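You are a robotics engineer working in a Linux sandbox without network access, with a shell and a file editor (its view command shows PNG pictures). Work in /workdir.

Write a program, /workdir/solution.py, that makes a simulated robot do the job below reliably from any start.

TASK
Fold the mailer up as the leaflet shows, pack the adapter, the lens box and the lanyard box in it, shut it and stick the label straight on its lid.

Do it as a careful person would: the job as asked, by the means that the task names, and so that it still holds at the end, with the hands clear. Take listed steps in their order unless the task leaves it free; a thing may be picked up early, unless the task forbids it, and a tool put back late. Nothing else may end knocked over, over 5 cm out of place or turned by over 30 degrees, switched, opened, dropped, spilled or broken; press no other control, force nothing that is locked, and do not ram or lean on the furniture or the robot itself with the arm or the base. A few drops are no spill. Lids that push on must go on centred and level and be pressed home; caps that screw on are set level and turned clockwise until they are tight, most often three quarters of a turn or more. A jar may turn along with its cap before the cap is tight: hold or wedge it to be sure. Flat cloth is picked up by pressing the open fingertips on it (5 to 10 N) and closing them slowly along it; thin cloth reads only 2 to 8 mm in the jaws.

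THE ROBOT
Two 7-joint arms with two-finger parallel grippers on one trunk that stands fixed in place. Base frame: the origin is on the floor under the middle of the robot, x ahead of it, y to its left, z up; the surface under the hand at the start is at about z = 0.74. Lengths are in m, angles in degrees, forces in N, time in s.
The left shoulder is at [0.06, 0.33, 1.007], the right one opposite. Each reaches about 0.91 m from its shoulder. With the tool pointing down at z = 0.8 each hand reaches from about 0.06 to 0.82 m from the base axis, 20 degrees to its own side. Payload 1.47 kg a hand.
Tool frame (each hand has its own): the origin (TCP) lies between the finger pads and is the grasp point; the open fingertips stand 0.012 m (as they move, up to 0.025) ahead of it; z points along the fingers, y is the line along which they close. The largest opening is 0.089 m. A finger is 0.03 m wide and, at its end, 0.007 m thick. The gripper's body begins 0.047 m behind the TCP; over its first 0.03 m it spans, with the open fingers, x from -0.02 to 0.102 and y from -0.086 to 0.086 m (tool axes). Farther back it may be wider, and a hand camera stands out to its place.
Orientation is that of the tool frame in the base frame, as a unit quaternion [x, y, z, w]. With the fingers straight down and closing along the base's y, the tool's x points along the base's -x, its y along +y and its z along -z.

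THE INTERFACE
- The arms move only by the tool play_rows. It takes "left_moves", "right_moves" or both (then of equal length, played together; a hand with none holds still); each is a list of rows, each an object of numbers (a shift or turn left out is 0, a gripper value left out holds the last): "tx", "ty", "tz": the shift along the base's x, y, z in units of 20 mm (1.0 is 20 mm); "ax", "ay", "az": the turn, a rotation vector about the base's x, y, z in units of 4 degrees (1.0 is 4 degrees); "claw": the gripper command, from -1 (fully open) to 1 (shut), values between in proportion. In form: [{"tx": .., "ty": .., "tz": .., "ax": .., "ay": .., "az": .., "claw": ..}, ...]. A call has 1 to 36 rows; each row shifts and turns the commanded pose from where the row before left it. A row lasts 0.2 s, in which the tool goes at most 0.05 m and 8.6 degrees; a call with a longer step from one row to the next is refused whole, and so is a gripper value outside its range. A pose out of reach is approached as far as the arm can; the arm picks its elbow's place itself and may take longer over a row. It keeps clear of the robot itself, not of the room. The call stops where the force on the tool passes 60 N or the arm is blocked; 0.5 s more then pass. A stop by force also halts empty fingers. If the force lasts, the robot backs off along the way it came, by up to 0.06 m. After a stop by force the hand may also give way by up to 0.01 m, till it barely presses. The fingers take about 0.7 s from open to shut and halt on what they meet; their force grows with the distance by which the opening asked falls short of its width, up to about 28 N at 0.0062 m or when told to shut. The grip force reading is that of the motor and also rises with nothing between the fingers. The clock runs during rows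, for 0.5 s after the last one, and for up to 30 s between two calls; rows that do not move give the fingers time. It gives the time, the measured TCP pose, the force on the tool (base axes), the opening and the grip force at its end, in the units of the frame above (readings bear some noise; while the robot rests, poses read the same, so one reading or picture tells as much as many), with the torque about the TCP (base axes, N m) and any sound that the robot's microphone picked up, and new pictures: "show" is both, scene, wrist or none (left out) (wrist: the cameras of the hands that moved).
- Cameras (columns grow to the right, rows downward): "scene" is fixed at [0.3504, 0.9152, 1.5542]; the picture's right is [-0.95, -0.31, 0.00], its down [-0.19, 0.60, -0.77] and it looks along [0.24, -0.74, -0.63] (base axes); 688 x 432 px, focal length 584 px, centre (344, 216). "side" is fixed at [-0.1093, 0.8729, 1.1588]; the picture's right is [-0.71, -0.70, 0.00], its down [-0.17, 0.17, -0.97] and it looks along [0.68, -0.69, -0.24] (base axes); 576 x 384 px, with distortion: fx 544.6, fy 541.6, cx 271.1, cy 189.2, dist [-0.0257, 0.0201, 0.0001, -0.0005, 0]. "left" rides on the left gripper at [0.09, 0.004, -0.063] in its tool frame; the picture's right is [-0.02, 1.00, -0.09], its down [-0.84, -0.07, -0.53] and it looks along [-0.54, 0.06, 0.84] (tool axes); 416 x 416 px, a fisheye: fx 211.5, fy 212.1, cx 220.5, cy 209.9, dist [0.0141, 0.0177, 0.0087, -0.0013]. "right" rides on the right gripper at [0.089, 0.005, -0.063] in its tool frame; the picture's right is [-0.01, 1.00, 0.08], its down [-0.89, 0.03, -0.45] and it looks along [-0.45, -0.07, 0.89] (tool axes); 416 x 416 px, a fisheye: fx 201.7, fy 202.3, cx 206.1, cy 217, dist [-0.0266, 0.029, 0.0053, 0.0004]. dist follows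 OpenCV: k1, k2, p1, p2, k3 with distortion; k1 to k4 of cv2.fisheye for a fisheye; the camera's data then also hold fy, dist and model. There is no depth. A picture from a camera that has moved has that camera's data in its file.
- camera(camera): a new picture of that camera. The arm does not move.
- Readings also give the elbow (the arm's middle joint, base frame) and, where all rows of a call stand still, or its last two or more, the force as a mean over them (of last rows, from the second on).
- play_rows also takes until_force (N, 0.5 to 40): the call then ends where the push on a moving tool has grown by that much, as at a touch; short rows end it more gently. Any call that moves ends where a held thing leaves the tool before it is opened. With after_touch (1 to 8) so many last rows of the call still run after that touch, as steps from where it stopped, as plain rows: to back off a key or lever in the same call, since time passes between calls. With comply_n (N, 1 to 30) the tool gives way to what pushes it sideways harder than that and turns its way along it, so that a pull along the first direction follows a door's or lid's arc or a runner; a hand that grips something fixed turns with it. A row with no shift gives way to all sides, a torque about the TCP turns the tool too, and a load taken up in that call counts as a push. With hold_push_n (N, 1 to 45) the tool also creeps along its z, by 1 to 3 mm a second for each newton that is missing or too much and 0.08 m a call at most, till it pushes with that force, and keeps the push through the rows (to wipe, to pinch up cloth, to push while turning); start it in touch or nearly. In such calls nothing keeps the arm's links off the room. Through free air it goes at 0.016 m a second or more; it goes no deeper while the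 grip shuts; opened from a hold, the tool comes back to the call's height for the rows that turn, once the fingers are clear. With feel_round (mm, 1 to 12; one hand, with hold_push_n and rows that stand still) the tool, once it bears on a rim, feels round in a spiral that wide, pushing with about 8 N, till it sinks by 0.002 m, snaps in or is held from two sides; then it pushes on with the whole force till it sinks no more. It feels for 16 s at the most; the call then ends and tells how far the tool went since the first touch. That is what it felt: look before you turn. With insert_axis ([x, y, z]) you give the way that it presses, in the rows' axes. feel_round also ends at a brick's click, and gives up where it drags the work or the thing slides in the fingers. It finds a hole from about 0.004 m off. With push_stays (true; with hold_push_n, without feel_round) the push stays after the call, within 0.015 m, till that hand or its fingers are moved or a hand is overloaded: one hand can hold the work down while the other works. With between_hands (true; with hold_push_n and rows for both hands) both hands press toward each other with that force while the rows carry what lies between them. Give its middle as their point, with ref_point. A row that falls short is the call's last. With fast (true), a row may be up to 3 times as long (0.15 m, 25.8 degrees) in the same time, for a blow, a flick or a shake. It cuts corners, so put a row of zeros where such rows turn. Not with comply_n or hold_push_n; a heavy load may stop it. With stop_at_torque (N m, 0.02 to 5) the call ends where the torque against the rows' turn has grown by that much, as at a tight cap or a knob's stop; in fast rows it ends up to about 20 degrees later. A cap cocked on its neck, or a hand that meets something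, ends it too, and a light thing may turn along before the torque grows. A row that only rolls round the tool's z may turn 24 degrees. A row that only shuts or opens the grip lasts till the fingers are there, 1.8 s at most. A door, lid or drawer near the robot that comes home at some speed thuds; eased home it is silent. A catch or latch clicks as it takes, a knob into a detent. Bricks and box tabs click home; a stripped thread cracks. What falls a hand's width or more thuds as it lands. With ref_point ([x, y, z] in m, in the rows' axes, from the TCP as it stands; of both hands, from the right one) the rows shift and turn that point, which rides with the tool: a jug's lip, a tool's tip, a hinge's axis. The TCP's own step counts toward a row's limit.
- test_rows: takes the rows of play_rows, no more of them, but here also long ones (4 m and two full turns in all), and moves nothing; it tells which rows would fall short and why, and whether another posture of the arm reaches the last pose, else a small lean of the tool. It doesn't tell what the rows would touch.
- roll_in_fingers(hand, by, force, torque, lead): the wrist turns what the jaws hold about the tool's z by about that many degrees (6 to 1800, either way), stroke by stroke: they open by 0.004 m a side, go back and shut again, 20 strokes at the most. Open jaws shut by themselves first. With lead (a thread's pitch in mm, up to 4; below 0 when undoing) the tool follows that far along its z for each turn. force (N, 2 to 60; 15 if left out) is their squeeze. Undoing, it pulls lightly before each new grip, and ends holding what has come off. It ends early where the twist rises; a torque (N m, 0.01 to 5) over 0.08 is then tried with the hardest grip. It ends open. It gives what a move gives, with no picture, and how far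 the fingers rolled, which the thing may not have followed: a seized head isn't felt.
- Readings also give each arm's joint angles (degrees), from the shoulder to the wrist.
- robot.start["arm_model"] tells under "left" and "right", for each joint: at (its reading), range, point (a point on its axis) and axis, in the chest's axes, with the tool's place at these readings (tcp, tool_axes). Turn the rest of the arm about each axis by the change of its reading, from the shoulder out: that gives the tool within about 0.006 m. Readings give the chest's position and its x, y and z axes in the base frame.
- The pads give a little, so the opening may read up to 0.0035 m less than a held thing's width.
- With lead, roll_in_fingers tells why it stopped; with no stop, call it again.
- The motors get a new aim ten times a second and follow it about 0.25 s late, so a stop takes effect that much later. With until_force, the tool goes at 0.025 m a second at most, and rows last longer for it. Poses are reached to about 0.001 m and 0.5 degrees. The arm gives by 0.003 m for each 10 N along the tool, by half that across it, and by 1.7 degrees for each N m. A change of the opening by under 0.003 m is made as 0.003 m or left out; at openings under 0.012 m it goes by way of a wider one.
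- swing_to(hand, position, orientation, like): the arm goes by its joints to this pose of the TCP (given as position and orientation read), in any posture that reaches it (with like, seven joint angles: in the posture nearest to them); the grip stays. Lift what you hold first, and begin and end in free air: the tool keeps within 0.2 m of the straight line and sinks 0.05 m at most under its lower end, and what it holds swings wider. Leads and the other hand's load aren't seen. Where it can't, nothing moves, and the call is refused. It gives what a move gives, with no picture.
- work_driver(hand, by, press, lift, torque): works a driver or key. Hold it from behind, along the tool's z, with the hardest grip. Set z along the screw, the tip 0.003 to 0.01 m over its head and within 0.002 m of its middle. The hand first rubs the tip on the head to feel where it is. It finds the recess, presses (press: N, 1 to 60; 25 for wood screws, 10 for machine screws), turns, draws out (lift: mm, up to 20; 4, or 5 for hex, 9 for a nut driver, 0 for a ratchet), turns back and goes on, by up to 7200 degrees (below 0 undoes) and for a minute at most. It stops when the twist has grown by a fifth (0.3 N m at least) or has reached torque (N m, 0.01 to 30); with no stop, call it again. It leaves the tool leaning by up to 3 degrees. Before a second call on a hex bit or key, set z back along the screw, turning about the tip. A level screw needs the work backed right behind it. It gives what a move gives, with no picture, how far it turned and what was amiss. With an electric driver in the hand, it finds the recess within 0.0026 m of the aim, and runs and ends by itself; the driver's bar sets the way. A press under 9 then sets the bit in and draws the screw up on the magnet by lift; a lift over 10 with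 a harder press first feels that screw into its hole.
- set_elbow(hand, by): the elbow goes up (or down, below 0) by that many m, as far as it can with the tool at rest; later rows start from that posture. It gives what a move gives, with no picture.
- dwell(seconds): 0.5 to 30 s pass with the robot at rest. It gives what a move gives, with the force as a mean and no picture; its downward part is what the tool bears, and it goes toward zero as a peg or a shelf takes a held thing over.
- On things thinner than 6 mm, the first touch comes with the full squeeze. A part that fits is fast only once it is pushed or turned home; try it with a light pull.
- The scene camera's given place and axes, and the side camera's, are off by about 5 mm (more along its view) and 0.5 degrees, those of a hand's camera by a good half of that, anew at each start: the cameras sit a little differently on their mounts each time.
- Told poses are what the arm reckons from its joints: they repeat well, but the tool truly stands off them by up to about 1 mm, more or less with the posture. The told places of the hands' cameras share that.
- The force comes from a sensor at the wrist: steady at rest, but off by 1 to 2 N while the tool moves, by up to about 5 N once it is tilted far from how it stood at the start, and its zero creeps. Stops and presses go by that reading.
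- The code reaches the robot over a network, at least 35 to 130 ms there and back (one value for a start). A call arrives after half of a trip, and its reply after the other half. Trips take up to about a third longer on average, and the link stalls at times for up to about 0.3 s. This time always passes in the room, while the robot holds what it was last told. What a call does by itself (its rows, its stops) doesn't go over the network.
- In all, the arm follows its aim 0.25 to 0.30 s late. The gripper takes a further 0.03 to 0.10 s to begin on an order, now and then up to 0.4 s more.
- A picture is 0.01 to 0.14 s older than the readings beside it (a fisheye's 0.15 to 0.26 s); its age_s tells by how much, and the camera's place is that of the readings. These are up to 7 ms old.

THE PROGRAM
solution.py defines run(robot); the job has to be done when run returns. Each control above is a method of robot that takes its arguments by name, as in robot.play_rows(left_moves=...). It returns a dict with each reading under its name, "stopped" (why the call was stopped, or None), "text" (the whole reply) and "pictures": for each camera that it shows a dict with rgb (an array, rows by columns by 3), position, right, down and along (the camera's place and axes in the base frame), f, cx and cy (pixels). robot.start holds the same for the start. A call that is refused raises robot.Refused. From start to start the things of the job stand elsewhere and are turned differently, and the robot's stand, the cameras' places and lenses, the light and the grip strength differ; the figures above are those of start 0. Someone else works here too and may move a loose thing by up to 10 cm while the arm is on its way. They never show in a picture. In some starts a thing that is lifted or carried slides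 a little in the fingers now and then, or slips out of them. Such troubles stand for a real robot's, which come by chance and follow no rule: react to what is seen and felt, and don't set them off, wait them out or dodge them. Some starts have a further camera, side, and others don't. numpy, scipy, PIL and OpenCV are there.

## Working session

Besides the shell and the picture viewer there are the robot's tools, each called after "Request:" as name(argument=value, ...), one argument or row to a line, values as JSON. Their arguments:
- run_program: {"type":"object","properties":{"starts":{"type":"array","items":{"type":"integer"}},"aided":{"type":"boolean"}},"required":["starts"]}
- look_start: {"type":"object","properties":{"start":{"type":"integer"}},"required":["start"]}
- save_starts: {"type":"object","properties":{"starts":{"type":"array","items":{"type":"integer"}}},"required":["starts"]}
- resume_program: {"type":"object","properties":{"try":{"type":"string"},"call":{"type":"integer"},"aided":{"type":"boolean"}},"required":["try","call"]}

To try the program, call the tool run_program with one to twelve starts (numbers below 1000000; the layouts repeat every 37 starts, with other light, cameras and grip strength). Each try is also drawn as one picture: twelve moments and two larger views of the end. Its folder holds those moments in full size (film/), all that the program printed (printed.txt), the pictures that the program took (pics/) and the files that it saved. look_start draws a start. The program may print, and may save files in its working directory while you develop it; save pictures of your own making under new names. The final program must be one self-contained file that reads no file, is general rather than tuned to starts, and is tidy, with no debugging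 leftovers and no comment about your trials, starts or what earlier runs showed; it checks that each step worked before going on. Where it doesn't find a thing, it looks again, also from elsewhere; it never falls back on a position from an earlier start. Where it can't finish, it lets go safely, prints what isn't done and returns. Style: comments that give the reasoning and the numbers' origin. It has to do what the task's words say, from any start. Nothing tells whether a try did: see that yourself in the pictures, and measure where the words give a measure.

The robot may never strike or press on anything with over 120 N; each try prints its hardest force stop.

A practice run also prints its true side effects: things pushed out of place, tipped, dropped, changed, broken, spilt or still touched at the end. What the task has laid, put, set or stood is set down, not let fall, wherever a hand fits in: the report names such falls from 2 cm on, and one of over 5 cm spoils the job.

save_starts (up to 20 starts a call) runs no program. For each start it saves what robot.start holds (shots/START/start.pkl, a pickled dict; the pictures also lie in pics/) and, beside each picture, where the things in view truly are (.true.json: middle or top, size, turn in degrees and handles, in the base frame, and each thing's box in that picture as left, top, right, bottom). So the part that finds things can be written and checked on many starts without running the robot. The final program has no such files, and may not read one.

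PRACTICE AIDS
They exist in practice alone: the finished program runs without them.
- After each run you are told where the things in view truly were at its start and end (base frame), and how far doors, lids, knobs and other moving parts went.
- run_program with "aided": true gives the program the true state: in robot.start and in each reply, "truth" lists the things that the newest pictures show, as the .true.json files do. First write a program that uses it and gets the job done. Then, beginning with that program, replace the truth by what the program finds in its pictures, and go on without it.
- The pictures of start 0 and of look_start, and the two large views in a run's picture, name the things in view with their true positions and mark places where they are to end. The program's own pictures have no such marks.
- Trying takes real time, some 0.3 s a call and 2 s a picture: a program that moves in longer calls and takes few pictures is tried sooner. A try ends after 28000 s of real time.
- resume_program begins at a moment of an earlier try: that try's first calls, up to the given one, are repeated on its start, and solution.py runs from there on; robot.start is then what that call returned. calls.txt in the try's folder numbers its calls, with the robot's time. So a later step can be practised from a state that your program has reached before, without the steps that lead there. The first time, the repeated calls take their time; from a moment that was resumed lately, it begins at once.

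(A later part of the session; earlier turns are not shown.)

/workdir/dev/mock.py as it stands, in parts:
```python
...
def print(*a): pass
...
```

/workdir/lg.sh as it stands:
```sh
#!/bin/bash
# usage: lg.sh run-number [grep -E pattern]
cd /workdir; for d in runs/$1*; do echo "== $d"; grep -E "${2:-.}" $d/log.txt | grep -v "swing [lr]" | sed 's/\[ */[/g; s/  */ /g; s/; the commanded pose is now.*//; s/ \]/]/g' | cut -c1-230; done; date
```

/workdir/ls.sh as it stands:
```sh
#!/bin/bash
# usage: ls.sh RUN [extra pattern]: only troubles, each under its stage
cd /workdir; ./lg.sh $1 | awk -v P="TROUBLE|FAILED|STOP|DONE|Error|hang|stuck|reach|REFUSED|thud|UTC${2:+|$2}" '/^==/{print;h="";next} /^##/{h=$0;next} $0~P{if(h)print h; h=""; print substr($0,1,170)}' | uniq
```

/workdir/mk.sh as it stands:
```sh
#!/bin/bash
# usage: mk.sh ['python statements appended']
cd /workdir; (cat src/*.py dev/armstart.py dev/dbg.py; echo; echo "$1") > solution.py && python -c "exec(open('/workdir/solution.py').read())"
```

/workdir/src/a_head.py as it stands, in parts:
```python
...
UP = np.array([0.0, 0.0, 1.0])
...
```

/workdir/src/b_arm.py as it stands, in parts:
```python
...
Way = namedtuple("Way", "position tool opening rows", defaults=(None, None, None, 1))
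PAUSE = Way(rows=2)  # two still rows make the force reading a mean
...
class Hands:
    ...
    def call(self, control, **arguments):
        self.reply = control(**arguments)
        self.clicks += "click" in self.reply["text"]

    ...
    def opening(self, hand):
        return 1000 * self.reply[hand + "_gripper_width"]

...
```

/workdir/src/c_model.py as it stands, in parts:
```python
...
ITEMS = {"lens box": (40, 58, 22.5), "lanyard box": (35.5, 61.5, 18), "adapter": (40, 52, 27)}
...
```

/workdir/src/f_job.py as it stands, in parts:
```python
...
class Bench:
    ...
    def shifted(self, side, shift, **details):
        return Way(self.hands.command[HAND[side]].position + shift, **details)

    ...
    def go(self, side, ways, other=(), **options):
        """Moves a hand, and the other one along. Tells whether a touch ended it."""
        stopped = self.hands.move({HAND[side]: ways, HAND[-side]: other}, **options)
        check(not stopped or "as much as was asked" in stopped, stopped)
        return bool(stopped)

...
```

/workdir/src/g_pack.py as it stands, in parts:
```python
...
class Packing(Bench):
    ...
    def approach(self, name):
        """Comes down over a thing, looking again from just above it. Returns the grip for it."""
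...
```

```bash
cd /workdir; grep -B3 -A3 "\[66\]" runs/081_start15/log.txt | cut -c1-200
cat > dev/x_grip.py <<'E'
def xgrip(J):
    S=J.robot
    for name in list(ITEMS)[:2]:
        grip=J.approach(name); w=1000*S.T[name]['size'][0]
        jaws=partial(J.over_item,*grip[:3]); wide=grip.width+11
        J.go(-1,[jaws(45,wide)]); J.go(-1,[jaws(0,wide)],until_force=6)
        print(name,'true',w,'seen',grip.width,grip.lean,grip.height)
        for mode in ('fast','slow','lift'):
          out=[]
          for d in np.linspace(-1.5,-3,10):
            J.go(-1,[jaws(0,w)._replace(opening=w+d+9.3)])
            J.go(-1,[Way(opening=w+d,rows=3 if mode=='slow' else 1),PAUSE]); o,g=J.hands.opening('left'),J.hands.reply['left_grasp_force']
            out.append(f'{o-w:.1f}/{g:.0f}')
            if mode=='lift': J.go(-1,[J.shifted(-1,10*UP,rows=2),J.shifted(-1,0*UP,rows=3)])
          print('  cmd',mode,*out)
        J.go(-1,[Way(opening=wide),PAUSE,jaws(80,wide)])
LAST=0; EXTRA=xgrip
E
./mk.sh "$(cat dev/x_grip.py)"
```

```text
  cmd 2 open 1.7 1.7 grasp 0.1 0.1 free 0.1 -0.4 dF 0.0
  cmd 0 open -0.4 -0.4 grasp 0.3 0.4 free 0.0 -0.4 dF -0.4
  cmd -1 open -0.8 -0.8 grasp 1.4 1.4 free 0.0 -0.4 dF -0.6
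  [66] STOP stopped in row 3 (left hand): the held thing left the tool; the commanded pose is now the measured one
  [66] play_rows: ['heard: crack']
  cmd -2 open -2.3 -2.3 grasp 0.0 0.1 free 0.1 0.4 dF -0.5
  cmd -3 open -3.6 -3.6 grasp 0.1 0.3 free 0.0 -0.4 dF -0.1
  cmd -4 open -4.0 -4.0 grasp 1.3 1.0 free 0.0 -0.4 dF -0.6
```

Request:
run_program(
  starts=[15,7],
  aided=true,
)

```text
start 15: the program ran to its end; ended at 293 s after 205 calls; force stops 0; side effects: wo lens broken; wo lanyard broken; picture: runs/082_start15/film.png
truly, at the start (base frame, m): mailer middle [0.569, 0.14, 0.747], turned -38.0 degrees; adapter middle [0.453, 0.477, 0.763], turned 177.0 degrees; mailer inside top [0.571, 0.143, 0.749], turned -38.0 degrees; lens box middle [0.537, 0.472, 0.761], turned -167.0 degrees; lanyard box middle [0.609, 0.506, 0.759], turned 33.0 degrees; label middle [0.549, -0.177, 0.821], turned -56.0 degrees; mailer right front ear middle [0.611, 0.014, 0.747], turned to -0.0 degrees (shut 90.0, open 0.0); mailer front wall middle [0.523, 0.08, 0.747], turned to 0.0 degrees (shut 90.0, open 0.0); label feeder middle [0.592, -0.147, 0.783], turned -56.0 degrees; picking tray middle [0.54, 0.501, 0.751], turned -84.0 degrees; mailer right outer wall middle [0.666, 0.065, 0.747], turned to -0.0 degrees (shut 90.0, open 0.0); mailer right wall top middle [0.691, 0.045, 0.747], turned to -0.0 degrees (shut 90.0, open 0.0); mailer right inner wall middle [0.716, 0.026, 0.747], turned to -0.0 degrees (shut 90.0, open 0.0); mailer left front ear middle [0.437, 0.149, 0.747], turned to -0.0 degrees (shut 90.0, open 0.0); mailer right back ear middle [0.701, 0.131, 0.747], turned to 0.0 degrees (shut 90.0, open 0.0); mailer back wall middle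 [0.615, 0.2, 0.747], turned to -0.0 degrees (shut 90.0, open 0.0)
truly, at the end (base frame, m): mailer middle [0.569, 0.14, 0.748], turned -38.0 degrees; adapter middle [0.453, 0.477, 0.763], turned 177.0 degrees; mailer inside top [0.572, 0.143, 0.749], turned -38.0 degrees; lens box middle [0.536, 0.471, 0.761], turned -167.0 degrees; lanyard box middle [0.609, 0.506, 0.759], turned 33.0 degrees; label middle [0.549, -0.177, 0.821], turned -56.0 degrees; picking tray middle [0.54, 0.501, 0.751], turned -84.0 degrees; mailer left lid wing middle [0.579, 0.321, 0.748], turned to 0.0 degrees (shut 90.0, open 0.0); mailer tuck flap middle [0.704, 0.314, 0.748], turned to -0.0 degrees (shut 90.0, open 0.0); mailer lid middle [0.661, 0.258, 0.748], turned to 0.0 degrees (shut 90.0, open 0.0); mailer left back ear middle [0.527, 0.266, 0.748], turned to 0.0 degrees (shut 90.0, open 0.0); mailer back wall middle [0.615, 0.2, 0.747], turned to -0.0 degrees (shut 90.0, open 0.0); mailer left inner wall middle [0.422, 0.254, 0.748], turned to -0.0 degrees (shut 90.0, open 0.0); mailer left wall top middle [0.447, 0.235, 0.748], turned to -0.0 degrees (shut 90.0, open 0.0); mailer left outer wall middle [0.472, 0.215, 0.748], turned to 0.0 degrees (shut 90.0, open 0.0); mailer right lid wing middle [0.742, 0.195, 0.748], turned to 0.0 degrees (shut 90.0, open 0.0)
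truly, parts that move: mailer right front ear turns from 90 (shut) to 0 (open) degrees: -0 at the start, -0 to -0 on the way, 0 at the end; mailer front wall turns from 90 (shut) to 0 (open) degrees: 0 at the start, 0 to 0 on the way, 0 at the end; mailer right outer wall turns from 90 (shut) to 0 (open) degrees: -0 at the start, -0 to -0 on the way, 0 at the end; mailer right wall top turns from 90 (shut) to 0 (open) degrees: -0 at the start, -0 to -0 on the way, -0 at the end; mailer right inner wall turns from 90 (shut) to 0 (open) degrees: -0 at the start, -0 to -0 on the way, -0 at the end; mailer left front ear turns from 90 (shut) to 0 (open) degrees: -0 at the start, -0 to -0 on the way, 0 at the end; mailer right back ear turns from 90 (shut) to 0 (open) degrees: 0 at the start, 0 to 0 on the way, 0 at the end; mailer back wall turns from 90 (shut) to 0 (open) degrees: -0 at the start, -0 to -0 on the way, -0 at the end

start 7: the program ran to its end; ended at 279 s after 201 calls; force stops 0; side effects: wo lens broken; picture: runs/082_start7/film.png
truly, at the start (base frame, m): mailer middle [0.57, -0.02, 0.736], turned 135.0 degrees; adapter middle [0.515, 0.421, 0.753], turned -135.0 degrees; mailer inside top [0.567, -0.023, 0.737], turned 135.0 degrees; lens box middle [0.52, 0.325, 0.75], turned 32.0 degrees; lanyard box middle [0.548, 0.249, 0.748], turned -102.0 degrees; label middle [0.555, -0.272, 0.81], turned -109.0 degrees; picking tray middle [0.53, 0.348, 0.74], turned 179.0 degrees; mailer back wall middle [0.516, -0.074, 0.736], turned to -0.0 degrees (shut 90.0, open 0.0); mailer lid middle [0.464, -0.125, 0.736], turned to -0.0 degrees (shut 90.0, open 0.0); mailer right lid wing middle [0.392, -0.052, 0.736], turned to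 0.0 degrees (shut 90.0, open 0.0); mailer right back ear middle [0.44, 0.006, 0.736], turned to 0.0 degrees (shut 90.0, open 0.0); mailer tuck flap middle [0.414, -0.175, 0.736], turned to -0.0 degrees (shut 90.0, open 0.0); mailer right outer wall middle [0.484, 0.067, 0.736], turned to -0.0 degrees (shut 90.0, open 0.0); mailer right inner wall middle [0.439, 0.112, 0.736], turned to -0.0 degrees (shut 90.0, open 0.0); mailer right wall top middle [0.461, 0.09, 0.736], turned to -0.0 degrees (shut 90.0, open 0.0); mailer right front ear middle [0.546, 0.11, 0.736], turned to -0.0 degrees (shut 90.0, open 0.0)
truly, at the end (base frame, m): mailer middle [0.57, -0.02, 0.736], turned 135.0 degrees; adapter middle [0.515, 0.421, 0.753], turned -135.0 degrees; mailer inside top [0.567, -0.023, 0.738], turned 135.0 degrees; lens box middle [0.518, 0.325, 0.75], turned 32.0 degrees; lanyard box middle [0.548, 0.248, 0.748], turned -102.0 degrees; label middle [0.555, -0.272, 0.81], turned -109.0 degrees; picking tray middle [0.53, 0.348, 0.74], turned 179.0 degrees; mailer right front ear middle [0.546, 0.11, 0.736], turned to 0.0 degrees (shut 90.0, open 0.0); mailer right inner wall middle [0.439, 0.112, 0.736], turned to -0.0 degrees (shut 90.0, open 0.0); mailer right wall top middle [0.461, 0.09, 0.736], turned to -0.0 degrees (shut 90.0, open 0.0); mailer right outer wall middle [0.484, 0.067, 0.736], turned to -0.0 degrees (shut 90.0, open 0.0); mailer front wall middle [0.624, 0.032, 0.736], turned to 0.0 degrees (shut 90.0, open 0.0); label feeder middle [0.605, -0.29, 0.772], turned -109.0 degrees; mailer right back ear middle [0.44, 0.006, 0.736], turned to 0.0 degrees (shut 90.0, open 0.0); mailer left lid wing middle [0.536, -0.198, 0.736], turned to 0.0 degrees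 (shut 90.0, open 0.0); mailer left front ear middle [0.7, -0.047, 0.736], turned to 0.0 degrees (shut 90.0, open 0.0)
truly, parts that move: mailer back wall turns from 90 (shut) to 0 (open) degrees: -0 at the start, -0 to -0 on the way, -0 at the end; mailer lid turns from 90 (shut) to 0 (open) degrees: -0 at the start, -0 to -0 on the way, 0 at the end; mailer right lid wing turns from 90 (shut) to 0 (open) degrees: 0 at the start, 0 to 0 on the way, 0 at the end; mailer right back ear turns from 90 (shut) to 0 (open) degrees: 0 at the start, 0 to 0 on the way, 0 at the end; mailer tuck flap turns from 90 (shut) to 0 (open) degrees: -0 at the start, -0 to -0 on the way, 0 at the end; mailer right outer wall turns from 90 (shut) to 0 (open) degrees: -0 at the start, -0 to -0 on the way, -0 at the end; mailer right inner wall turns from 90 (shut) to 0 (open) degrees: -0 at the start, -0 to -0 on the way, -0 at the end; mailer right wall top turns from 90 (shut) to 0 (open) degrees: -0 at the start, -0 to -0 on the way, -0 at the end
```

```bash
cd /workdir; for s in 15 7; do echo == $s; grep -E "crack|cmd|true .* seen|FAILED|TROUB|STOP" runs/082_start$s/log.txt | sed 's/  */ /g' | cut -c1-120 ; done
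```

```text
== 15
lens box true 42.0 seen 41.67 -12 6.59
 [60] STOP stopped in row 3 (left hand): the held thing left the tool; the commanded pose is now the measured one
 [60] play_rows: ['heard: crack']
 cmd fast -0.8/2 -0.8/3 -0.8/3 -2.1/0 -2.1/0 -2.1/0 -2.7/0 -2.7/0 -2.7/0 -2.7/0
 cmd slow -1.3/0 -1.7/0 -2.1/0 -2.3/0 -2.3/0 -2.3/0 -2.7/0 -2.7/0 -3.1/0 -3.1/0
 cmd lift -1.3/0 -1.3/0 -2.3/0 -2.3/0 -2.3/0 -2.3/0 -2.3/0 -2.3/0 -3.1/0 -3.1/0
lanyard box true 38.0 seen 35.53 -12 6
 [135] STOP stopped in row 3 (left hand): the held thing left the tool; the commanded pose is now the measured one
 [135] play_rows: ['heard: crack']
 cmd fast 0.4/0 -1.7/0 -1.7/0 -1.7/0 -1.7/0 -2.7/0 -2.7/0 -2.7/0 -2.7/0 -2.7/0
 cmd slow -2.1/0 -1.7/0 -2.3/0 -1.7/0 -2.3/0 -2.1/0 -2.1/0 -2.3/0 -2.3/0 -3.1/0
 cmd lift -1.3/0 -2.1/0 -2.1/0 -2.1/0 -2.1/0 -2.1/0 -2.1/0 -2.1/0 -3.1/0 -3.1/0
== 7
lens box true 42.0 seen 42.38 -12 7.44
 cmd fast 0.1/4 -0.4/6 0.1/4 -0.4/4 -0.4/5 -0.4/6 -0.4/5 -0.4/7 -0.4/7 -0.4/7
 cmd slow 0.1/4 -0.4/6 0.1/4 -0.4/6 0.1/5 -0.4/6 -0.4/7 -0.4/6 -0.4/6 -0.7/9
 [90] STOP stopped in row 3 (left hand): the held thing left the tool; the commanded pose is now the measured one
 [90] play_rows: ['heard: crack']
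 cmd lift -1.2/0 -2.0/0 -2.0/0 -2.0/0 -2.0/0 -2.0/0 -2.0/0 -3.1/0 -3.1/0 -3.1/0
lanyard box true 33.0 seen 32.99 -12 6
 [135] STOP stopped in row 3 (left hand): the held thing left the tool; the commanded pose is now the measured one
 cmd fast -0.3/3 -0.3/3 -1.4/0 -2.5/0 -2.5/0 -2.5/0 -2.5/0 -2.5/0 -2.5/0 -2.5/0
 cmd slow -1.7/0 -2.2/0 -2.2/0 -2.2/0 -2.2/0 -2.5/0 -2.5/0 -2.5/0 -2.5/0 -2.5/0
 cmd lift -1.7/0 -1.7/0 -1.7/0 -1.7/0 -1.7/0 -2.5/0 -2.5/0 -2.5/0 -2.5/0 -2.5/0
```

```bash
cd /workdir
cat > dev/x_grip.py <<'E'
def xgrip(J):
    S=J.robot
    for name in list(ITEMS)[:2]:
        grip=J.approach(name); w=1000*S.T[name]['size'][0]
        jaws=partial(J.over_item,*grip[:3]); wide=grip.width+11
        J.go(-1,[jaws(45,wide)]); J.go(-1,[jaws(0,wide)],until_force=6)
        print(name,'true',w,'seen',grip.width,grip.lean,grip.height)
        for mode in range(4):
          out=[]
          for d in np.linspace(-1.5,-3,10):
            J.go(-1,[Way(opening=w+d+6.2),Way(opening=w+d,rows=2)]); o,g=J.hands.opening('left'),J.hands.reply['left_grasp_force']
            out.append(f'{o-w:.1f}/{g:.0f}')
          print('  cmd',mode,*out)
        J.go(-1,[Way(opening=wide),PAUSE,jaws(80,wide)])
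LAST=0; EXTRA=xgrip
E
./mk.sh "$(cat dev/x_grip.py)"; for s in 11 14 22 24 25 35 17 31; do ./ls.sh 080_start$s | grep -v "held thing left" | cut -c1-150; done
```

```text
== runs/080_start11
## 4 fold the back wall call 99 t=209
## 10 pack the adapter call 302 t=600
TROUBLE Trouble('the adapter is not in the mailer')
TROUBLE Trouble('the fingers met something beside the adapter')
FAILED Trouble('the fingers met something beside the adapter')
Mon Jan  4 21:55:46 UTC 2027
== runs/080_start14
## 2 raise the front wall call 55 t=106
 [77] play_rows: ['left hand out of reach, approached as far as the arm can: row 7 (row 7: the arm is stretched; short by 0.004 m and 3.0 degrees)']
 [78] play_rows: ['left hand out of reach, approached as far as the arm can: row 1 (row 1: the arm is stretched; short by 0.003 m and 4.0 degrees)']
 [79] play_rows: ['left hand out of reach, approached as far as the arm can: row 1 (row 1: the arm is stretched; short by 0.003 m and 3.0 degrees)']
 [80] play_rows: ['left hand out of reach, approached as far as the arm can: row 1 (row 1: the arm is stretched; short by 0.003 m and 3.0 degrees)']
 [81] play_rows: ['left hand out of reach, approached as far as the arm can: row 1 (row 1: the arm is stretched; short by 0.003 m and 3.0 degrees)']
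 [82] play_rows: ['left hand out of reach, approached as far as the arm can: row 1 (row 1: the arm is stretched; short by 0.003 m and 3.0 degrees)']
 [83] play_rows: ['left hand out of reach, approached as far as the arm can: row 1 (row 1: the arm is stretched; short by 0.003 m and 3.0 degrees)']
 [84] play_rows: ['left hand out of reach, approached as far as the arm can: row 1 (row 1: the arm is stretched; short by 0.003 m and 3.0 degrees)']
 [85] play_rows: ['left hand out of reach, approached as far as the arm can: row 1 (row 1: the arm is stretched; short by 0.004 m and 2.0 degrees)']
## 4 fold the back wall call 110 t=218
## 7 pack the lens box call 254 t=514
TROUBLE Trouble('the fingers met something beside the lens box')
## 14 shut the lid call 439 t=854
TROUBLE Trouble('the tuck has not stayed in')
TROUBLE Trouble('the tuck has not stayed in')
TROUBLE Trouble('the tuck has not stayed in')
FAILED Trouble('the tuck has not stayed in')
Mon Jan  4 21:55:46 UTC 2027
== runs/080_start22
## 2 raise the front wall call 58 t=109
## 4 fold the back wall call 126 t=242
## 5 fold the left side call 160 t=315
TROUBLE Trouble("the side wall's tab has not clicked home")
## 6 fold the right side call 289 t=556
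TROUBLE Trouble("the side wall's tab has not clicked home")
## 7 pack the lens box call 358 t=686
TROUBLE Trouble('the fingers met something beside the lens box')
## 8 pack the lanyard box call 451 t=813
TROUBLE Trouble('the fingers met something beside the lanyard box')
 [484] REFUSED swing_to it found no way there; nothing moved
## 14 shut the lid call 605 t=1100
TROUBLE Trouble('the lid is not down')
 [660] play_rows: ['right hand out of reach, approached as far as the arm can: row 3 (row 3: the arm is stretched; short by 0.008 m and 0.0 degrees)']
 [661] play_rows: ['right hand out of reach, approached as far as the arm can: row 1 (row 1: the arm is stretched; short by 0.024 m and 0.0 degrees)']
 [662] play_rows: ['right hand out of reach, approached as far as the arm can: row 1 (row 1: the arm is stretched; short by 0.028 m and 0.0 degrees)']
## 15 lay the label on the lid call 672 t=1204
## 16 press the label on straight call 706 t=1257
DONE 1283.3 1917.01
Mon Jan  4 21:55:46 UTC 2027
== runs/080_start24
## 4 fold the back wall call 100 t=201
## 5 fold the left side call 134 t=273
TROUBLE Trouble("the side wall's tab has not clicked home")
## 6 fold the right side call 225 t=436
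TROUBLE Trouble('the side wall has not come up')
## 8 pack the lanyard box call 332 t=627
TROUBLE Trouble('the fingers met something beside the lanyard box')
## 14 shut the lid call 503 t=920
TROUBLE Trouble('the tuck has not stayed in')
FAILED Trouble('the tuck has not stayed in')
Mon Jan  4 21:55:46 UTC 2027
== runs/080_start25
## 4 fold the back wall call 100 t=193
## 14 shut the lid call 384 t=744
TROUBLE Trouble('the tuck has not stayed in')
TROUBLE Trouble('the tuck has not stayed in')
TROUBLE Trouble('the tuck has not stayed in')
FAILED Trouble('the tuck has not stayed in')
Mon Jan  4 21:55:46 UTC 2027
== runs/080_start35
## 4 fold the back wall call 96 t=191
## 6 fold the right side call 190 t=378
## 14 shut the lid call 375 t=726
TROUBLE Trouble('the tuck has not stayed in')
TROUBLE Trouble('the tuck has not stayed in')
TROUBLE Trouble('the tuck has not stayed in')
FAILED Trouble('the tuck has not stayed in')
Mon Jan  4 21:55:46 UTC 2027
== runs/080_start17
## 4 fold the back wall call 106 t=213
## 14 shut the lid call 387 t=756
## 16 press the label on straight call 448 t=866
DONE 890.3 1377.61
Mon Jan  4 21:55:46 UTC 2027
== runs/080_start31
## 4 fold the back wall call 103 t=206
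## 6 fold the right side call 206 t=420
## 14 shut the lid call 393 t=768
## 16 press the label on straight call 452 t=864
DONE 891.8 1428.5
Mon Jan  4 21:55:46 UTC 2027
```

Request:
run_program(
  starts=[15],
  aided=true,
)

```text
start 15: the program ran to its end; ended at 223 s after 144 calls; force stops 0; side effects: wo lens broken; wo lanyard broken; picture: runs/083_start15/film.png
truly, at the start (base frame, m): mailer middle [0.569, 0.14, 0.747], turned -38.0 degrees; adapter middle [0.453, 0.477, 0.763], turned 177.0 degrees; mailer inside top [0.571, 0.143, 0.749], turned -38.0 degrees; lens box middle [0.537, 0.472, 0.761], turned -167.0 degrees; lanyard box middle [0.609, 0.506, 0.759], turned 33.0 degrees; label middle [0.549, -0.177, 0.821], turned -56.0 degrees; mailer right front ear middle [0.611, 0.014, 0.747], turned to -0.0 degrees (shut 90.0, open 0.0); mailer front wall middle [0.523, 0.08, 0.747], turned to 0.0 degrees (shut 90.0, open 0.0); label feeder middle [0.592, -0.147, 0.783], turned -56.0 degrees; picking tray middle [0.54, 0.501, 0.751], turned -84.0 degrees; mailer right outer wall middle [0.666, 0.065, 0.747], turned to -0.0 degrees (shut 90.0, open 0.0); mailer right wall top middle [0.691, 0.045, 0.747], turned to -0.0 degrees (shut 90.0, open 0.0); mailer right inner wall middle [0.716, 0.026, 0.747], turned to -0.0 degrees (shut 90.0, open 0.0); mailer left front ear middle [0.437, 0.149, 0.747], turned to -0.0 degrees (shut 90.0, open 0.0); mailer right back ear middle [0.701, 0.131, 0.747], turned to 0.0 degrees (shut 90.0, open 0.0); mailer back wall middle [0.615, 0.2, 0.747], turned to -0.0 degrees (shut 90.0, open 0.0)
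truly, at the end (base frame, m): mailer middle [0.569, 0.14, 0.748], turned -38.0 degrees; adapter middle [0.453, 0.477, 0.763], turned 177.0 degrees; mailer inside top [0.571, 0.143, 0.749], turned -38.0 degrees; lens box middle [0.536, 0.471, 0.761], turned -167.0 degrees; lanyard box middle [0.608, 0.506, 0.759], turned 32.0 degrees; label middle [0.549, -0.177, 0.821], turned -56.0 degrees; picking tray middle [0.54, 0.501, 0.751], turned -84.0 degrees; mailer left lid wing middle [0.579, 0.321, 0.748], turned to 0.0 degrees (shut 90.0, open 0.0); mailer tuck flap middle [0.703, 0.314, 0.748], turned to -0.0 degrees (shut 90.0, open 0.0); mailer lid middle [0.66, 0.258, 0.747], turned to 0.0 degrees (shut 90.0, open 0.0); mailer left back ear middle [0.527, 0.266, 0.748], turned to 0.0 degrees (shut 90.0, open 0.0); mailer back wall middle [0.615, 0.2, 0.748], turned to -0.0 degrees (shut 90.0, open 0.0); mailer left inner wall middle [0.422, 0.254, 0.748], turned to -0.0 degrees (shut 90.0, open 0.0); mailer left wall top middle [0.446, 0.235, 0.748], turned to -0.0 degrees (shut 90.0, open 0.0); mailer left outer wall middle [0.472, 0.215, 0.748], turned to 0.0 degrees (shut 90.0, open 0.0); mailer right lid wing middle [0.742, 0.195, 0.748], turned to 0.0 degrees (shut 90.0, open 0.0)
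truly, parts that move: mailer right front ear turns from 90 (shut) to 0 (open) degrees: -0 at the start, -0 to -0 on the way, 0 at the end; mailer front wall turns from 90 (shut) to 0 (open) degrees: 0 at the start, 0 to 0 on the way, 0 at the end; mailer right outer wall turns from 90 (shut) to 0 (open) degrees: -0 at the start, -0 to -0 on the way, 0 at the end; mailer right wall top turns from 90 (shut) to 0 (open) degrees: -0 at the start, -0 to -0 on the way, -0 at the end; mailer right inner wall turns from 90 (shut) to 0 (open) degrees: -0 at the start, -0 to -0 on the way, -0 at the end; mailer left front ear turns from 90 (shut) to 0 (open) degrees: -0 at the start, -0 to -0 on the way, 0 at the end; mailer right back ear turns from 90 (shut) to 0 (open) degrees: 0 at the start, 0 to 0 on the way, 0 at the end; mailer back wall turns from 90 (shut) to 0 (open) degrees: -0 at the start, -0 to -0 on the way, -0 at the end
```

```bash
cd /workdir; for s in 15; do echo == $s; grep -E "crack|cmd|true .* seen|FAILED|TROUB|STOP" runs/083_start$s/log.txt | sed 's/  */ /g' | cut -c1-120 ; done
```

```text
== 15
lens box true 42.0 seen 41.72 -12 6.54
 cmd 0 -0.8/2 -0.8/3 -0.8/4 -1.3/10 -0.8/4 -0.8/4 -1.3/6 -0.8/4 -0.8/5 -1.3/7
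 cmd 1 -0.8/3 -0.8/3 -0.8/2 -0.8/3 -0.8/3 -0.8/5 -1.3/6 -1.3/6 -0.8/5 -1.3/7
 [76] STOP stopped in row 3 (left hand): the held thing left the tool; the commanded pose is now the measured one
 [76] play_rows: ['heard: crack']
 cmd 2 -0.4/1 -0.8/2 -0.8/3 -2.1/0 -1.7/0 -2.1/0 -2.3/0 -2.7/0 -3.1/0 -3.1/0
 cmd 3 -1.7/0 -1.3/0 -2.1/0 -2.1/0 -2.1/0 -2.7/0 -2.7/0 -2.3/0 -2.7/0 -3.1/0
lanyard box true 38.0 seen 35.61 -12 6
 [105] play_rows: ['heard: crack']
 cmd 0 -4.0/20 -2.1/0 -1.7/0 -1.7/0 -1.7/0 -2.1/0 -2.7/0 -2.7/0 -3.1/0 -2.3/0
 cmd 1 -1.3/0 -1.7/0 -2.1/0 -2.1/0 -2.3/0 -2.3/0 -2.7/0 -2.7/0 -2.7/0 -2.7/0
 cmd 2 -2.1/0 -1.3/0 -2.3/0 -1.7/0 -2.1/0 -2.1/0 -2.3/0 -2.3/0 -2.7/0 -3.1/0
 cmd 3 -1.3/0 -1.3/0 -1.7/0 -2.3/0 -2.3/0 -2.7/0 -2.3/0 -2.3/0 -3.1/0 -3.6/0
```

```bash
cd /workdir
cat > dev/x_grip.py <<'E'
def xgrip(J):
    S=J.robot
    for name in list(ITEMS)[:2]:
        grip=J.approach(name); w=1000*S.T[name]['size'][0]
        jaws=partial(J.over_item,*grip[:3]); wide=grip.width+11
        J.go(-1,[jaws(45,wide)]); J.go(-1,[jaws(0,wide)],until_force=6)
        print(name,'true',w,'seen',grip.width,grip.lean,grip.height)
        rd=lambda:f"{J.hands.opening('left')-w:.1f}/{J.hands.reply['left_grasp_force']:.0f}"
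        for d,t in [(-3,15),(-4,15),(-3.5,3),(-3,3),(-2.75,3),(-2.5,3),(-.5,3),(-.75,3),(-1,3),(-2.25,3),(-1.25,3),(-2,3),(-1.5,3),(-1.75,3)]:
            J.go(-1,[Way(opening=w+d+6.2),Way(opening=w+d,rows=2)]); out=[rd()]
            for k in (1,t-1): J.hands.call(S.dwell,seconds=k); out.append(rd())
            print('  cmd',d,*out)
        J.go(-1,[Way(opening=wide),PAUSE])
        J.hands.call(S.roll_in_fingers,hand='left',by=6,force=4); print('cmd roll',rd())
        J.go(-1,[Way(opening=wide),PAUSE,J.shifted(-1,80*UP)])
LAST=0; EXTRA=xgrip
E
./mk.sh "$(cat dev/x_grip.py)"
```

```text
(no output)
```

Request:
run_program(
  starts=[15,25],
  aided=true,
)

```text
start 15: the program ran to its end; ended at 324 s after 151 calls; force stops 0; side effects: wo lanyard broken; picture: runs/084_start15/film.png
truly, at the start (base frame, m): mailer middle [0.569, 0.14, 0.747], turned -38.0 degrees; adapter middle [0.453, 0.477, 0.763], turned 177.0 degrees; mailer inside top [0.571, 0.143, 0.749], turned -38.0 degrees; lens box middle [0.537, 0.472, 0.761], turned -167.0 degrees; lanyard box middle [0.609, 0.506, 0.759], turned 33.0 degrees; label middle [0.549, -0.177, 0.821], turned -56.0 degrees; mailer right front ear middle [0.611, 0.014, 0.747], turned to -0.0 degrees (shut 90.0, open 0.0); mailer front wall middle [0.523, 0.08, 0.747], turned to 0.0 degrees (shut 90.0, open 0.0); label feeder middle [0.592, -0.147, 0.783], turned -56.0 degrees; picking tray middle [0.54, 0.501, 0.751], turned -84.0 degrees; mailer right outer wall middle [0.666, 0.065, 0.747], turned to -0.0 degrees (shut 90.0, open 0.0); mailer right wall top middle [0.691, 0.045, 0.747], turned to -0.0 degrees (shut 90.0, open 0.0); mailer right inner wall middle [0.716, 0.026, 0.747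], turned to -0.0 degrees (shut 90.0, open 0.0); mailer left front ear middle [0.437, 0.149, 0.747], turned to -0.0 degrees (shut 90.0, open 0.0); mailer right back ear middle [0.701, 0.131, 0.747], turned to 0.0 degrees (shut 90.0, open 0.0); mailer back wall middle [0.615, 0.2, 0.747], turned to -0.0 degrees (shut 90.0, open 0.0)
truly, at the end (base frame, m): mailer middle [0.57, 0.14, 0.748], turned -38.0 degrees; adapter middle [0.445, 0.476, 0.763], turned 177.0 degrees; mailer inside top [0.572, 0.143, 0.749], turned -38.0 degrees; lens box middle [0.532, 0.498, 0.761], turned -167.0 degrees; lanyard box middle [0.599, 0.506, 0.759], turned 21.0 degrees; label middle [0.549, -0.177, 0.821], turned -56.0 degrees; picking tray middle [0.532, 0.501, 0.751], turned -84.0 degrees; mailer left lid wing middle [0.579, 0.321, 0.748], turned to 0.0 degrees (shut 90.0, open 0.0); mailer tuck flap middle [0.704, 0.313, 0.747], turned to -0.0 degrees (shut 90.0, open 0.0); mailer left back ear middle [0.528, 0.265, 0.748], turned to 0.0 degrees (shut 90.0, open 0.0); mailer lid middle [0.661, 0.258, 0.747], turned to 0.0 degrees (shut 90.0, open 0.0); mailer back wall middle [0.616, 0.2, 0.748], turned to -0.0 degrees (shut 90.0, open 0.0); mailer left inner wall middle [0.422, 0.254, 0.748], turned to -0.0 degrees (shut 90.0, open 0.0); mailer left wall top middle [0.447, 0.234, 0.748], turned to -0.0 degrees (shut 90.0, open 0.0); mailer left outer wall middle [0.473, 0.215, 0.748], turned to 0.0 degrees (shut 90.0, open 0.0); mailer right lid wing middle [0.742, 0.195, 0.748], turned to 0.0 degrees (shut 90.0, open 0.0)
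truly, parts that move: mailer right front ear turns from 90 (shut) to 0 (open) degrees: -0 at the start, -0 to -0 on the way, 0 at the end; mailer front wall turns from 90 (shut) to 0 (open) degrees: 0 at the start, 0 to 0 on the way, 0 at the end; mailer right outer wall turns from 90 (shut) to 0 (open) degrees: -0 at the start, -0 to -0 on the way, 0 at the end; mailer right wall top turns from 90 (shut) to 0 (open) degrees: -0 at the start, -0 to -0 on the way, -0 at the end; mailer right inner wall turns from 90 (shut) to 0 (open) degrees: -0 at the start, -0 to -0 on the way, -0 at the end; mailer left front ear turns from 90 (shut) to 0 (open) degrees: -0 at the start, -0 to -0 on the way, 0 at the end; mailer right back ear turns from 90 (shut) to 0 (open) degrees: 0 at the start, 0 to 0 on the way, 0 at the end; mailer back wall turns from 90 (shut) to 0 (open) degrees: -0 at the start, -0 to -0 on the way, -0 at the end

start 25: the program ran to its end; ended at 320 s after 153 calls; force stops 0; side effects: none; picture: runs/084_start25/film.png
truly, at the start (base frame, m): mailer middle [0.557, 0.057, 0.732], turned -96.0 degrees; adapter middle [0.444, 0.429, 0.749], turned -61.0 degrees; mailer inside top [0.561, 0.056, 0.733], turned -96.0 degrees; lens box middle [0.516, 0.383, 0.746], turned 64.0 degrees; lanyard box middle [0.614, 0.336, 0.743], turned 18.0 degrees; label middle [0.706, -0.307, 0.806], turned -41.0 degrees; mailer right front ear middle [0.472, -0.045, 0.732], turned to -0.0 degrees (shut 90.0, open 0.0); mailer right outer wall middle [0.544, -0.065, 0.732], turned to -0.0 degrees (shut 90.0, open 0.0); mailer right wall top middle [0.541, -0.097, 0.732], turned to -0.0 degrees (shut 90.0, open 0.0); picking tray middle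 [0.533, 0.384, 0.735], turned -108.0 degrees; mailer front wall middle [0.482, 0.065, 0.732], turned to 0.0 degrees (shut 90.0, open 0.0); mailer right inner wall middle [0.538, -0.129, 0.732], turned to -0.0 degrees (shut 90.0, open 0.0); mailer right back ear middle [0.619, -0.06, 0.732], turned to 0.0 degrees (shut 90.0, open 0.0); mailer back wall middle [0.632, 0.049, 0.732], turned to -0.0 degrees (shut 90.0, open 0.0); mailer left front ear middle [0.495, 0.174, 0.732], turned to -0.0 degrees (shut 90.0, open 0.0); mailer left inner wall middle [0.576, 0.242, 0.732], turned to -0.0 degrees (shut 90.0, open 0.0)
truly, at the end (base frame, m): mailer middle [0.557, 0.057, 0.732], turned -96.0 degrees; adapter middle [0.444, 0.429, 0.749], turned -61.0 degrees; mailer inside top [0.561, 0.056, 0.733], turned -96.0 degrees; lens box middle [0.518, 0.382, 0.746], turned 57.0 degrees; lanyard box middle [0.614, 0.338, 0.743], turned 6.0 degrees; label middle [0.706, -0.307, 0.806], turned -41.0 degrees; picking tray middle [0.533, 0.384, 0.735], turned -108.0 degrees; mailer left inner wall middle [0.576, 0.242, 0.732], turned to -0.0 degrees (shut 90.0, open 0.0); mailer left wall top middle [0.573, 0.211, 0.732], turned to 0.0 degrees (shut 90.0, open 0.0); mailer left outer wall middle [0.57, 0.179, 0.732], turned to -0.0 degrees (shut 90.0, open 0.0); mailer left back ear middle [0.642, 0.159, 0.732], turned to 0.0 degrees (shut 90.0, open 0.0); mailer left front ear middle [0.495, 0.174, 0.732], turned to 0.0 degrees (shut 90.0, open 0.0); mailer left lid wing middle [0.716, 0.144, 0.732], turned to 0.0 degrees (shut 90.0, open 0.0); mailer back wall middle [0.632, 0.049, 0.732], turned to -0.0 degrees (shut 90.0, open 0.0); mailer front wall middle [0.482, 0.065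, 0.732], turned to 0.0 degrees (shut 90.0, open 0.0); mailer lid middle [0.706, 0.041, 0.732], turned to -0.0 degrees (shut 90.0, open 0.0)
truly, parts that move: mailer right front ear turns from 90 (shut) to 0 (open) degrees: -0 at the start, -0 to -0 on the way, -0 at the end; mailer right outer wall turns from 90 (shut) to 0 (open) degrees: -0 at the start, -0 to -0 on the way, -0 at the end; mailer right wall top turns from 90 (shut) to 0 (open) degrees: -0 at the start, -0 to -0 on the way, -0 at the end; mailer front wall turns from 90 (shut) to 0 (open) degrees: 0 at the start, 0 to 0 on the way, 0 at the end; mailer right inner wall turns from 90 (shut) to 0 (open) degrees: -0 at the start, -0 to -0 on the way, -0 at the end; mailer right back ear turns from 90 (shut) to 0 (open) degrees: 0 at the start, 0 to 0 on the way, 0 at the end; mailer back wall turns from 90 (shut) to 0 (open) degrees: -0 at the start, -0 to -0 on the way, -0 at the end; mailer left front ear turns from 90 (shut) to 0 (open) degrees: -0 at the start, -0 to -0 on the way, 0 at the end
```

```bash
cd /workdir; for s in 15 25; do echo == $s; grep -E "crack|cmd|true .* seen|FAILED|TROUB|roll" runs/084_start$s/log.txt | sed 's/  */ /g; s/cmd //' | cut -c1-160 | tr '\n' ';' ; done
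```

```text
== 15
lens box true 42.0 seen 41.75 -12 6.5; -3 -2.3/1 -2.3/1 -2.7/1; -4 -3.6/0 -3.6/1 -3.6/0; -3.5 -2.7/0 -2.7/0 -2.7/0; -3 -2.7/0 -2.7/0 -2.7/0; -2.75 -2.7/0 -2.7/0 -2.7/0; -2.5 -2.1/0 -2.1/0 -2.1/0; -0.5 -0.8/0 -0.8/0 -0.8/0; -0.75 -0.4/0 -0.4/0 -0.4/0; -1 -1.3/0 -1.3/0 -1.3/0; -2.25 -2.7/0 -2.7/0 -2.7/0; -1.25 -1.7/0 -1.7/0 -1.7/0; -2 -2.1/0 -2.1/0 -2.1/0; -1.5 -2.1/0 -2.1/0 -2.1/0; -1.75 -2.3/0 -2.3/0 -2.3/0; [96] roll_in_fingers: ['fingers rolled: 6.0', 'strokes: 1'];roll -29.2/0;lanyard box true 38.0 seen 35.45 -12 6; -3 -0.8/6 -0.8/6 -0.8/6; -4 -1.3/10 -1.3/10 -1.3/10; -3.5 -1.3/8 -1.3/8 -1.3/8; -3 -0.8/5 -0.8/5 -0.8/5; -2.75 -0.8/7 -0.8/6 -0.8/6; -2.5 -0.8/6 -0.8/6 -0.8/6; -0.5 -0.4/0 -0.4/0 -0.4/0; -0.75 -0.4/1 -0.4/1 -0.4/1; -1 -0.4/1 -0.4/2 -0.4/1; -2.25 -0.8/3 -0.8/4 -0.8/4; -1.25 -0.4/1 -0.4/2 -0.4/2; [141] dwell: ['heard: crack']; -2 -1.3/11 -2.3/0 -2.3/0; -1.5 -1.3/0 -1.3/0 -1.3/0; -1.75 -1.3/0 -1.3/0 -1.3/0; [150] roll_in_fingers: ['fingers rolled: 6.0', 'strokes: 1'];roll -4.8/0;== 25
lens box true 42.0 seen 44.22 -12 6.96; -3 -0.3/8 -0.3/8 -0.3/9; -4 -0.3/13 -0.3/13 -0.3/13; -3.5 -0.3/10 -0.3/10 -0.3/10; -3 -0.3/10 -0.3/10 -0.3/10; -2.75 -0.3/7 -0.3/7 -0.3/7; -2.5 -0.3/6 -0.3/5 -0.3/6; -0.5 0.0/0 0.0/0 0.0/0; -0.75 -0.3/3 -0.3/2 -0.3/3; -1 -0.3/3 -0.3/3 -0.3/3; -2.25 -0.3/5 -0.3/5 -0.3/5; -1.25 -0.3/2 -0.3/2 -0.3/2; -2 -0.3/4 -0.3/5 -0.3/5; -1.5 -0.3/11 -0.3/3 -0.3/4; -1.75 -0.3/5 -0.3/6 -0.3/6; [98] roll_in_fingers: ['fingers rolled: 6.0', 'strokes: 1'];roll 19.2/0;lanyard box true 39.0 seen 38.44 -12 6; -3 -0.6/10 -0.6/10 -0.6/9; -4 -0.6/12 -0.6/13 -0.6/13; -3.5 -0.6/10 -0.6/10 -0.6/10; -3 -0.6/10 -0.6/10 -0.6/10; -2.75 -0.2/8 -0.2/8 -0.2/8; -2.5 -0.2/8 -0.2/8 -0.2/8; -0.5 -0.2/0 -0.2/0 -0.2/0; -0.75 -0.2/1 -0.2/2 -0.2/2; -1 -0.2/1 -0.2/1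 -0.2/1; -2.25 -0.2/4 -0.2/4 -0.2/4; -1.25 -0.2/4 -0.2/2 -0.2/3; -2 -0.2/4 -0.2/4 -0.2/4; -1.5 -0.2/4 -0.2/4 -0.2/3; -1.75 -0.2/4 -0.2/4 -0.2/4; [152] roll_in_fingers: ['fingers rolled: 6.0', 'strokes: 1'];roll 18.1/0;
```

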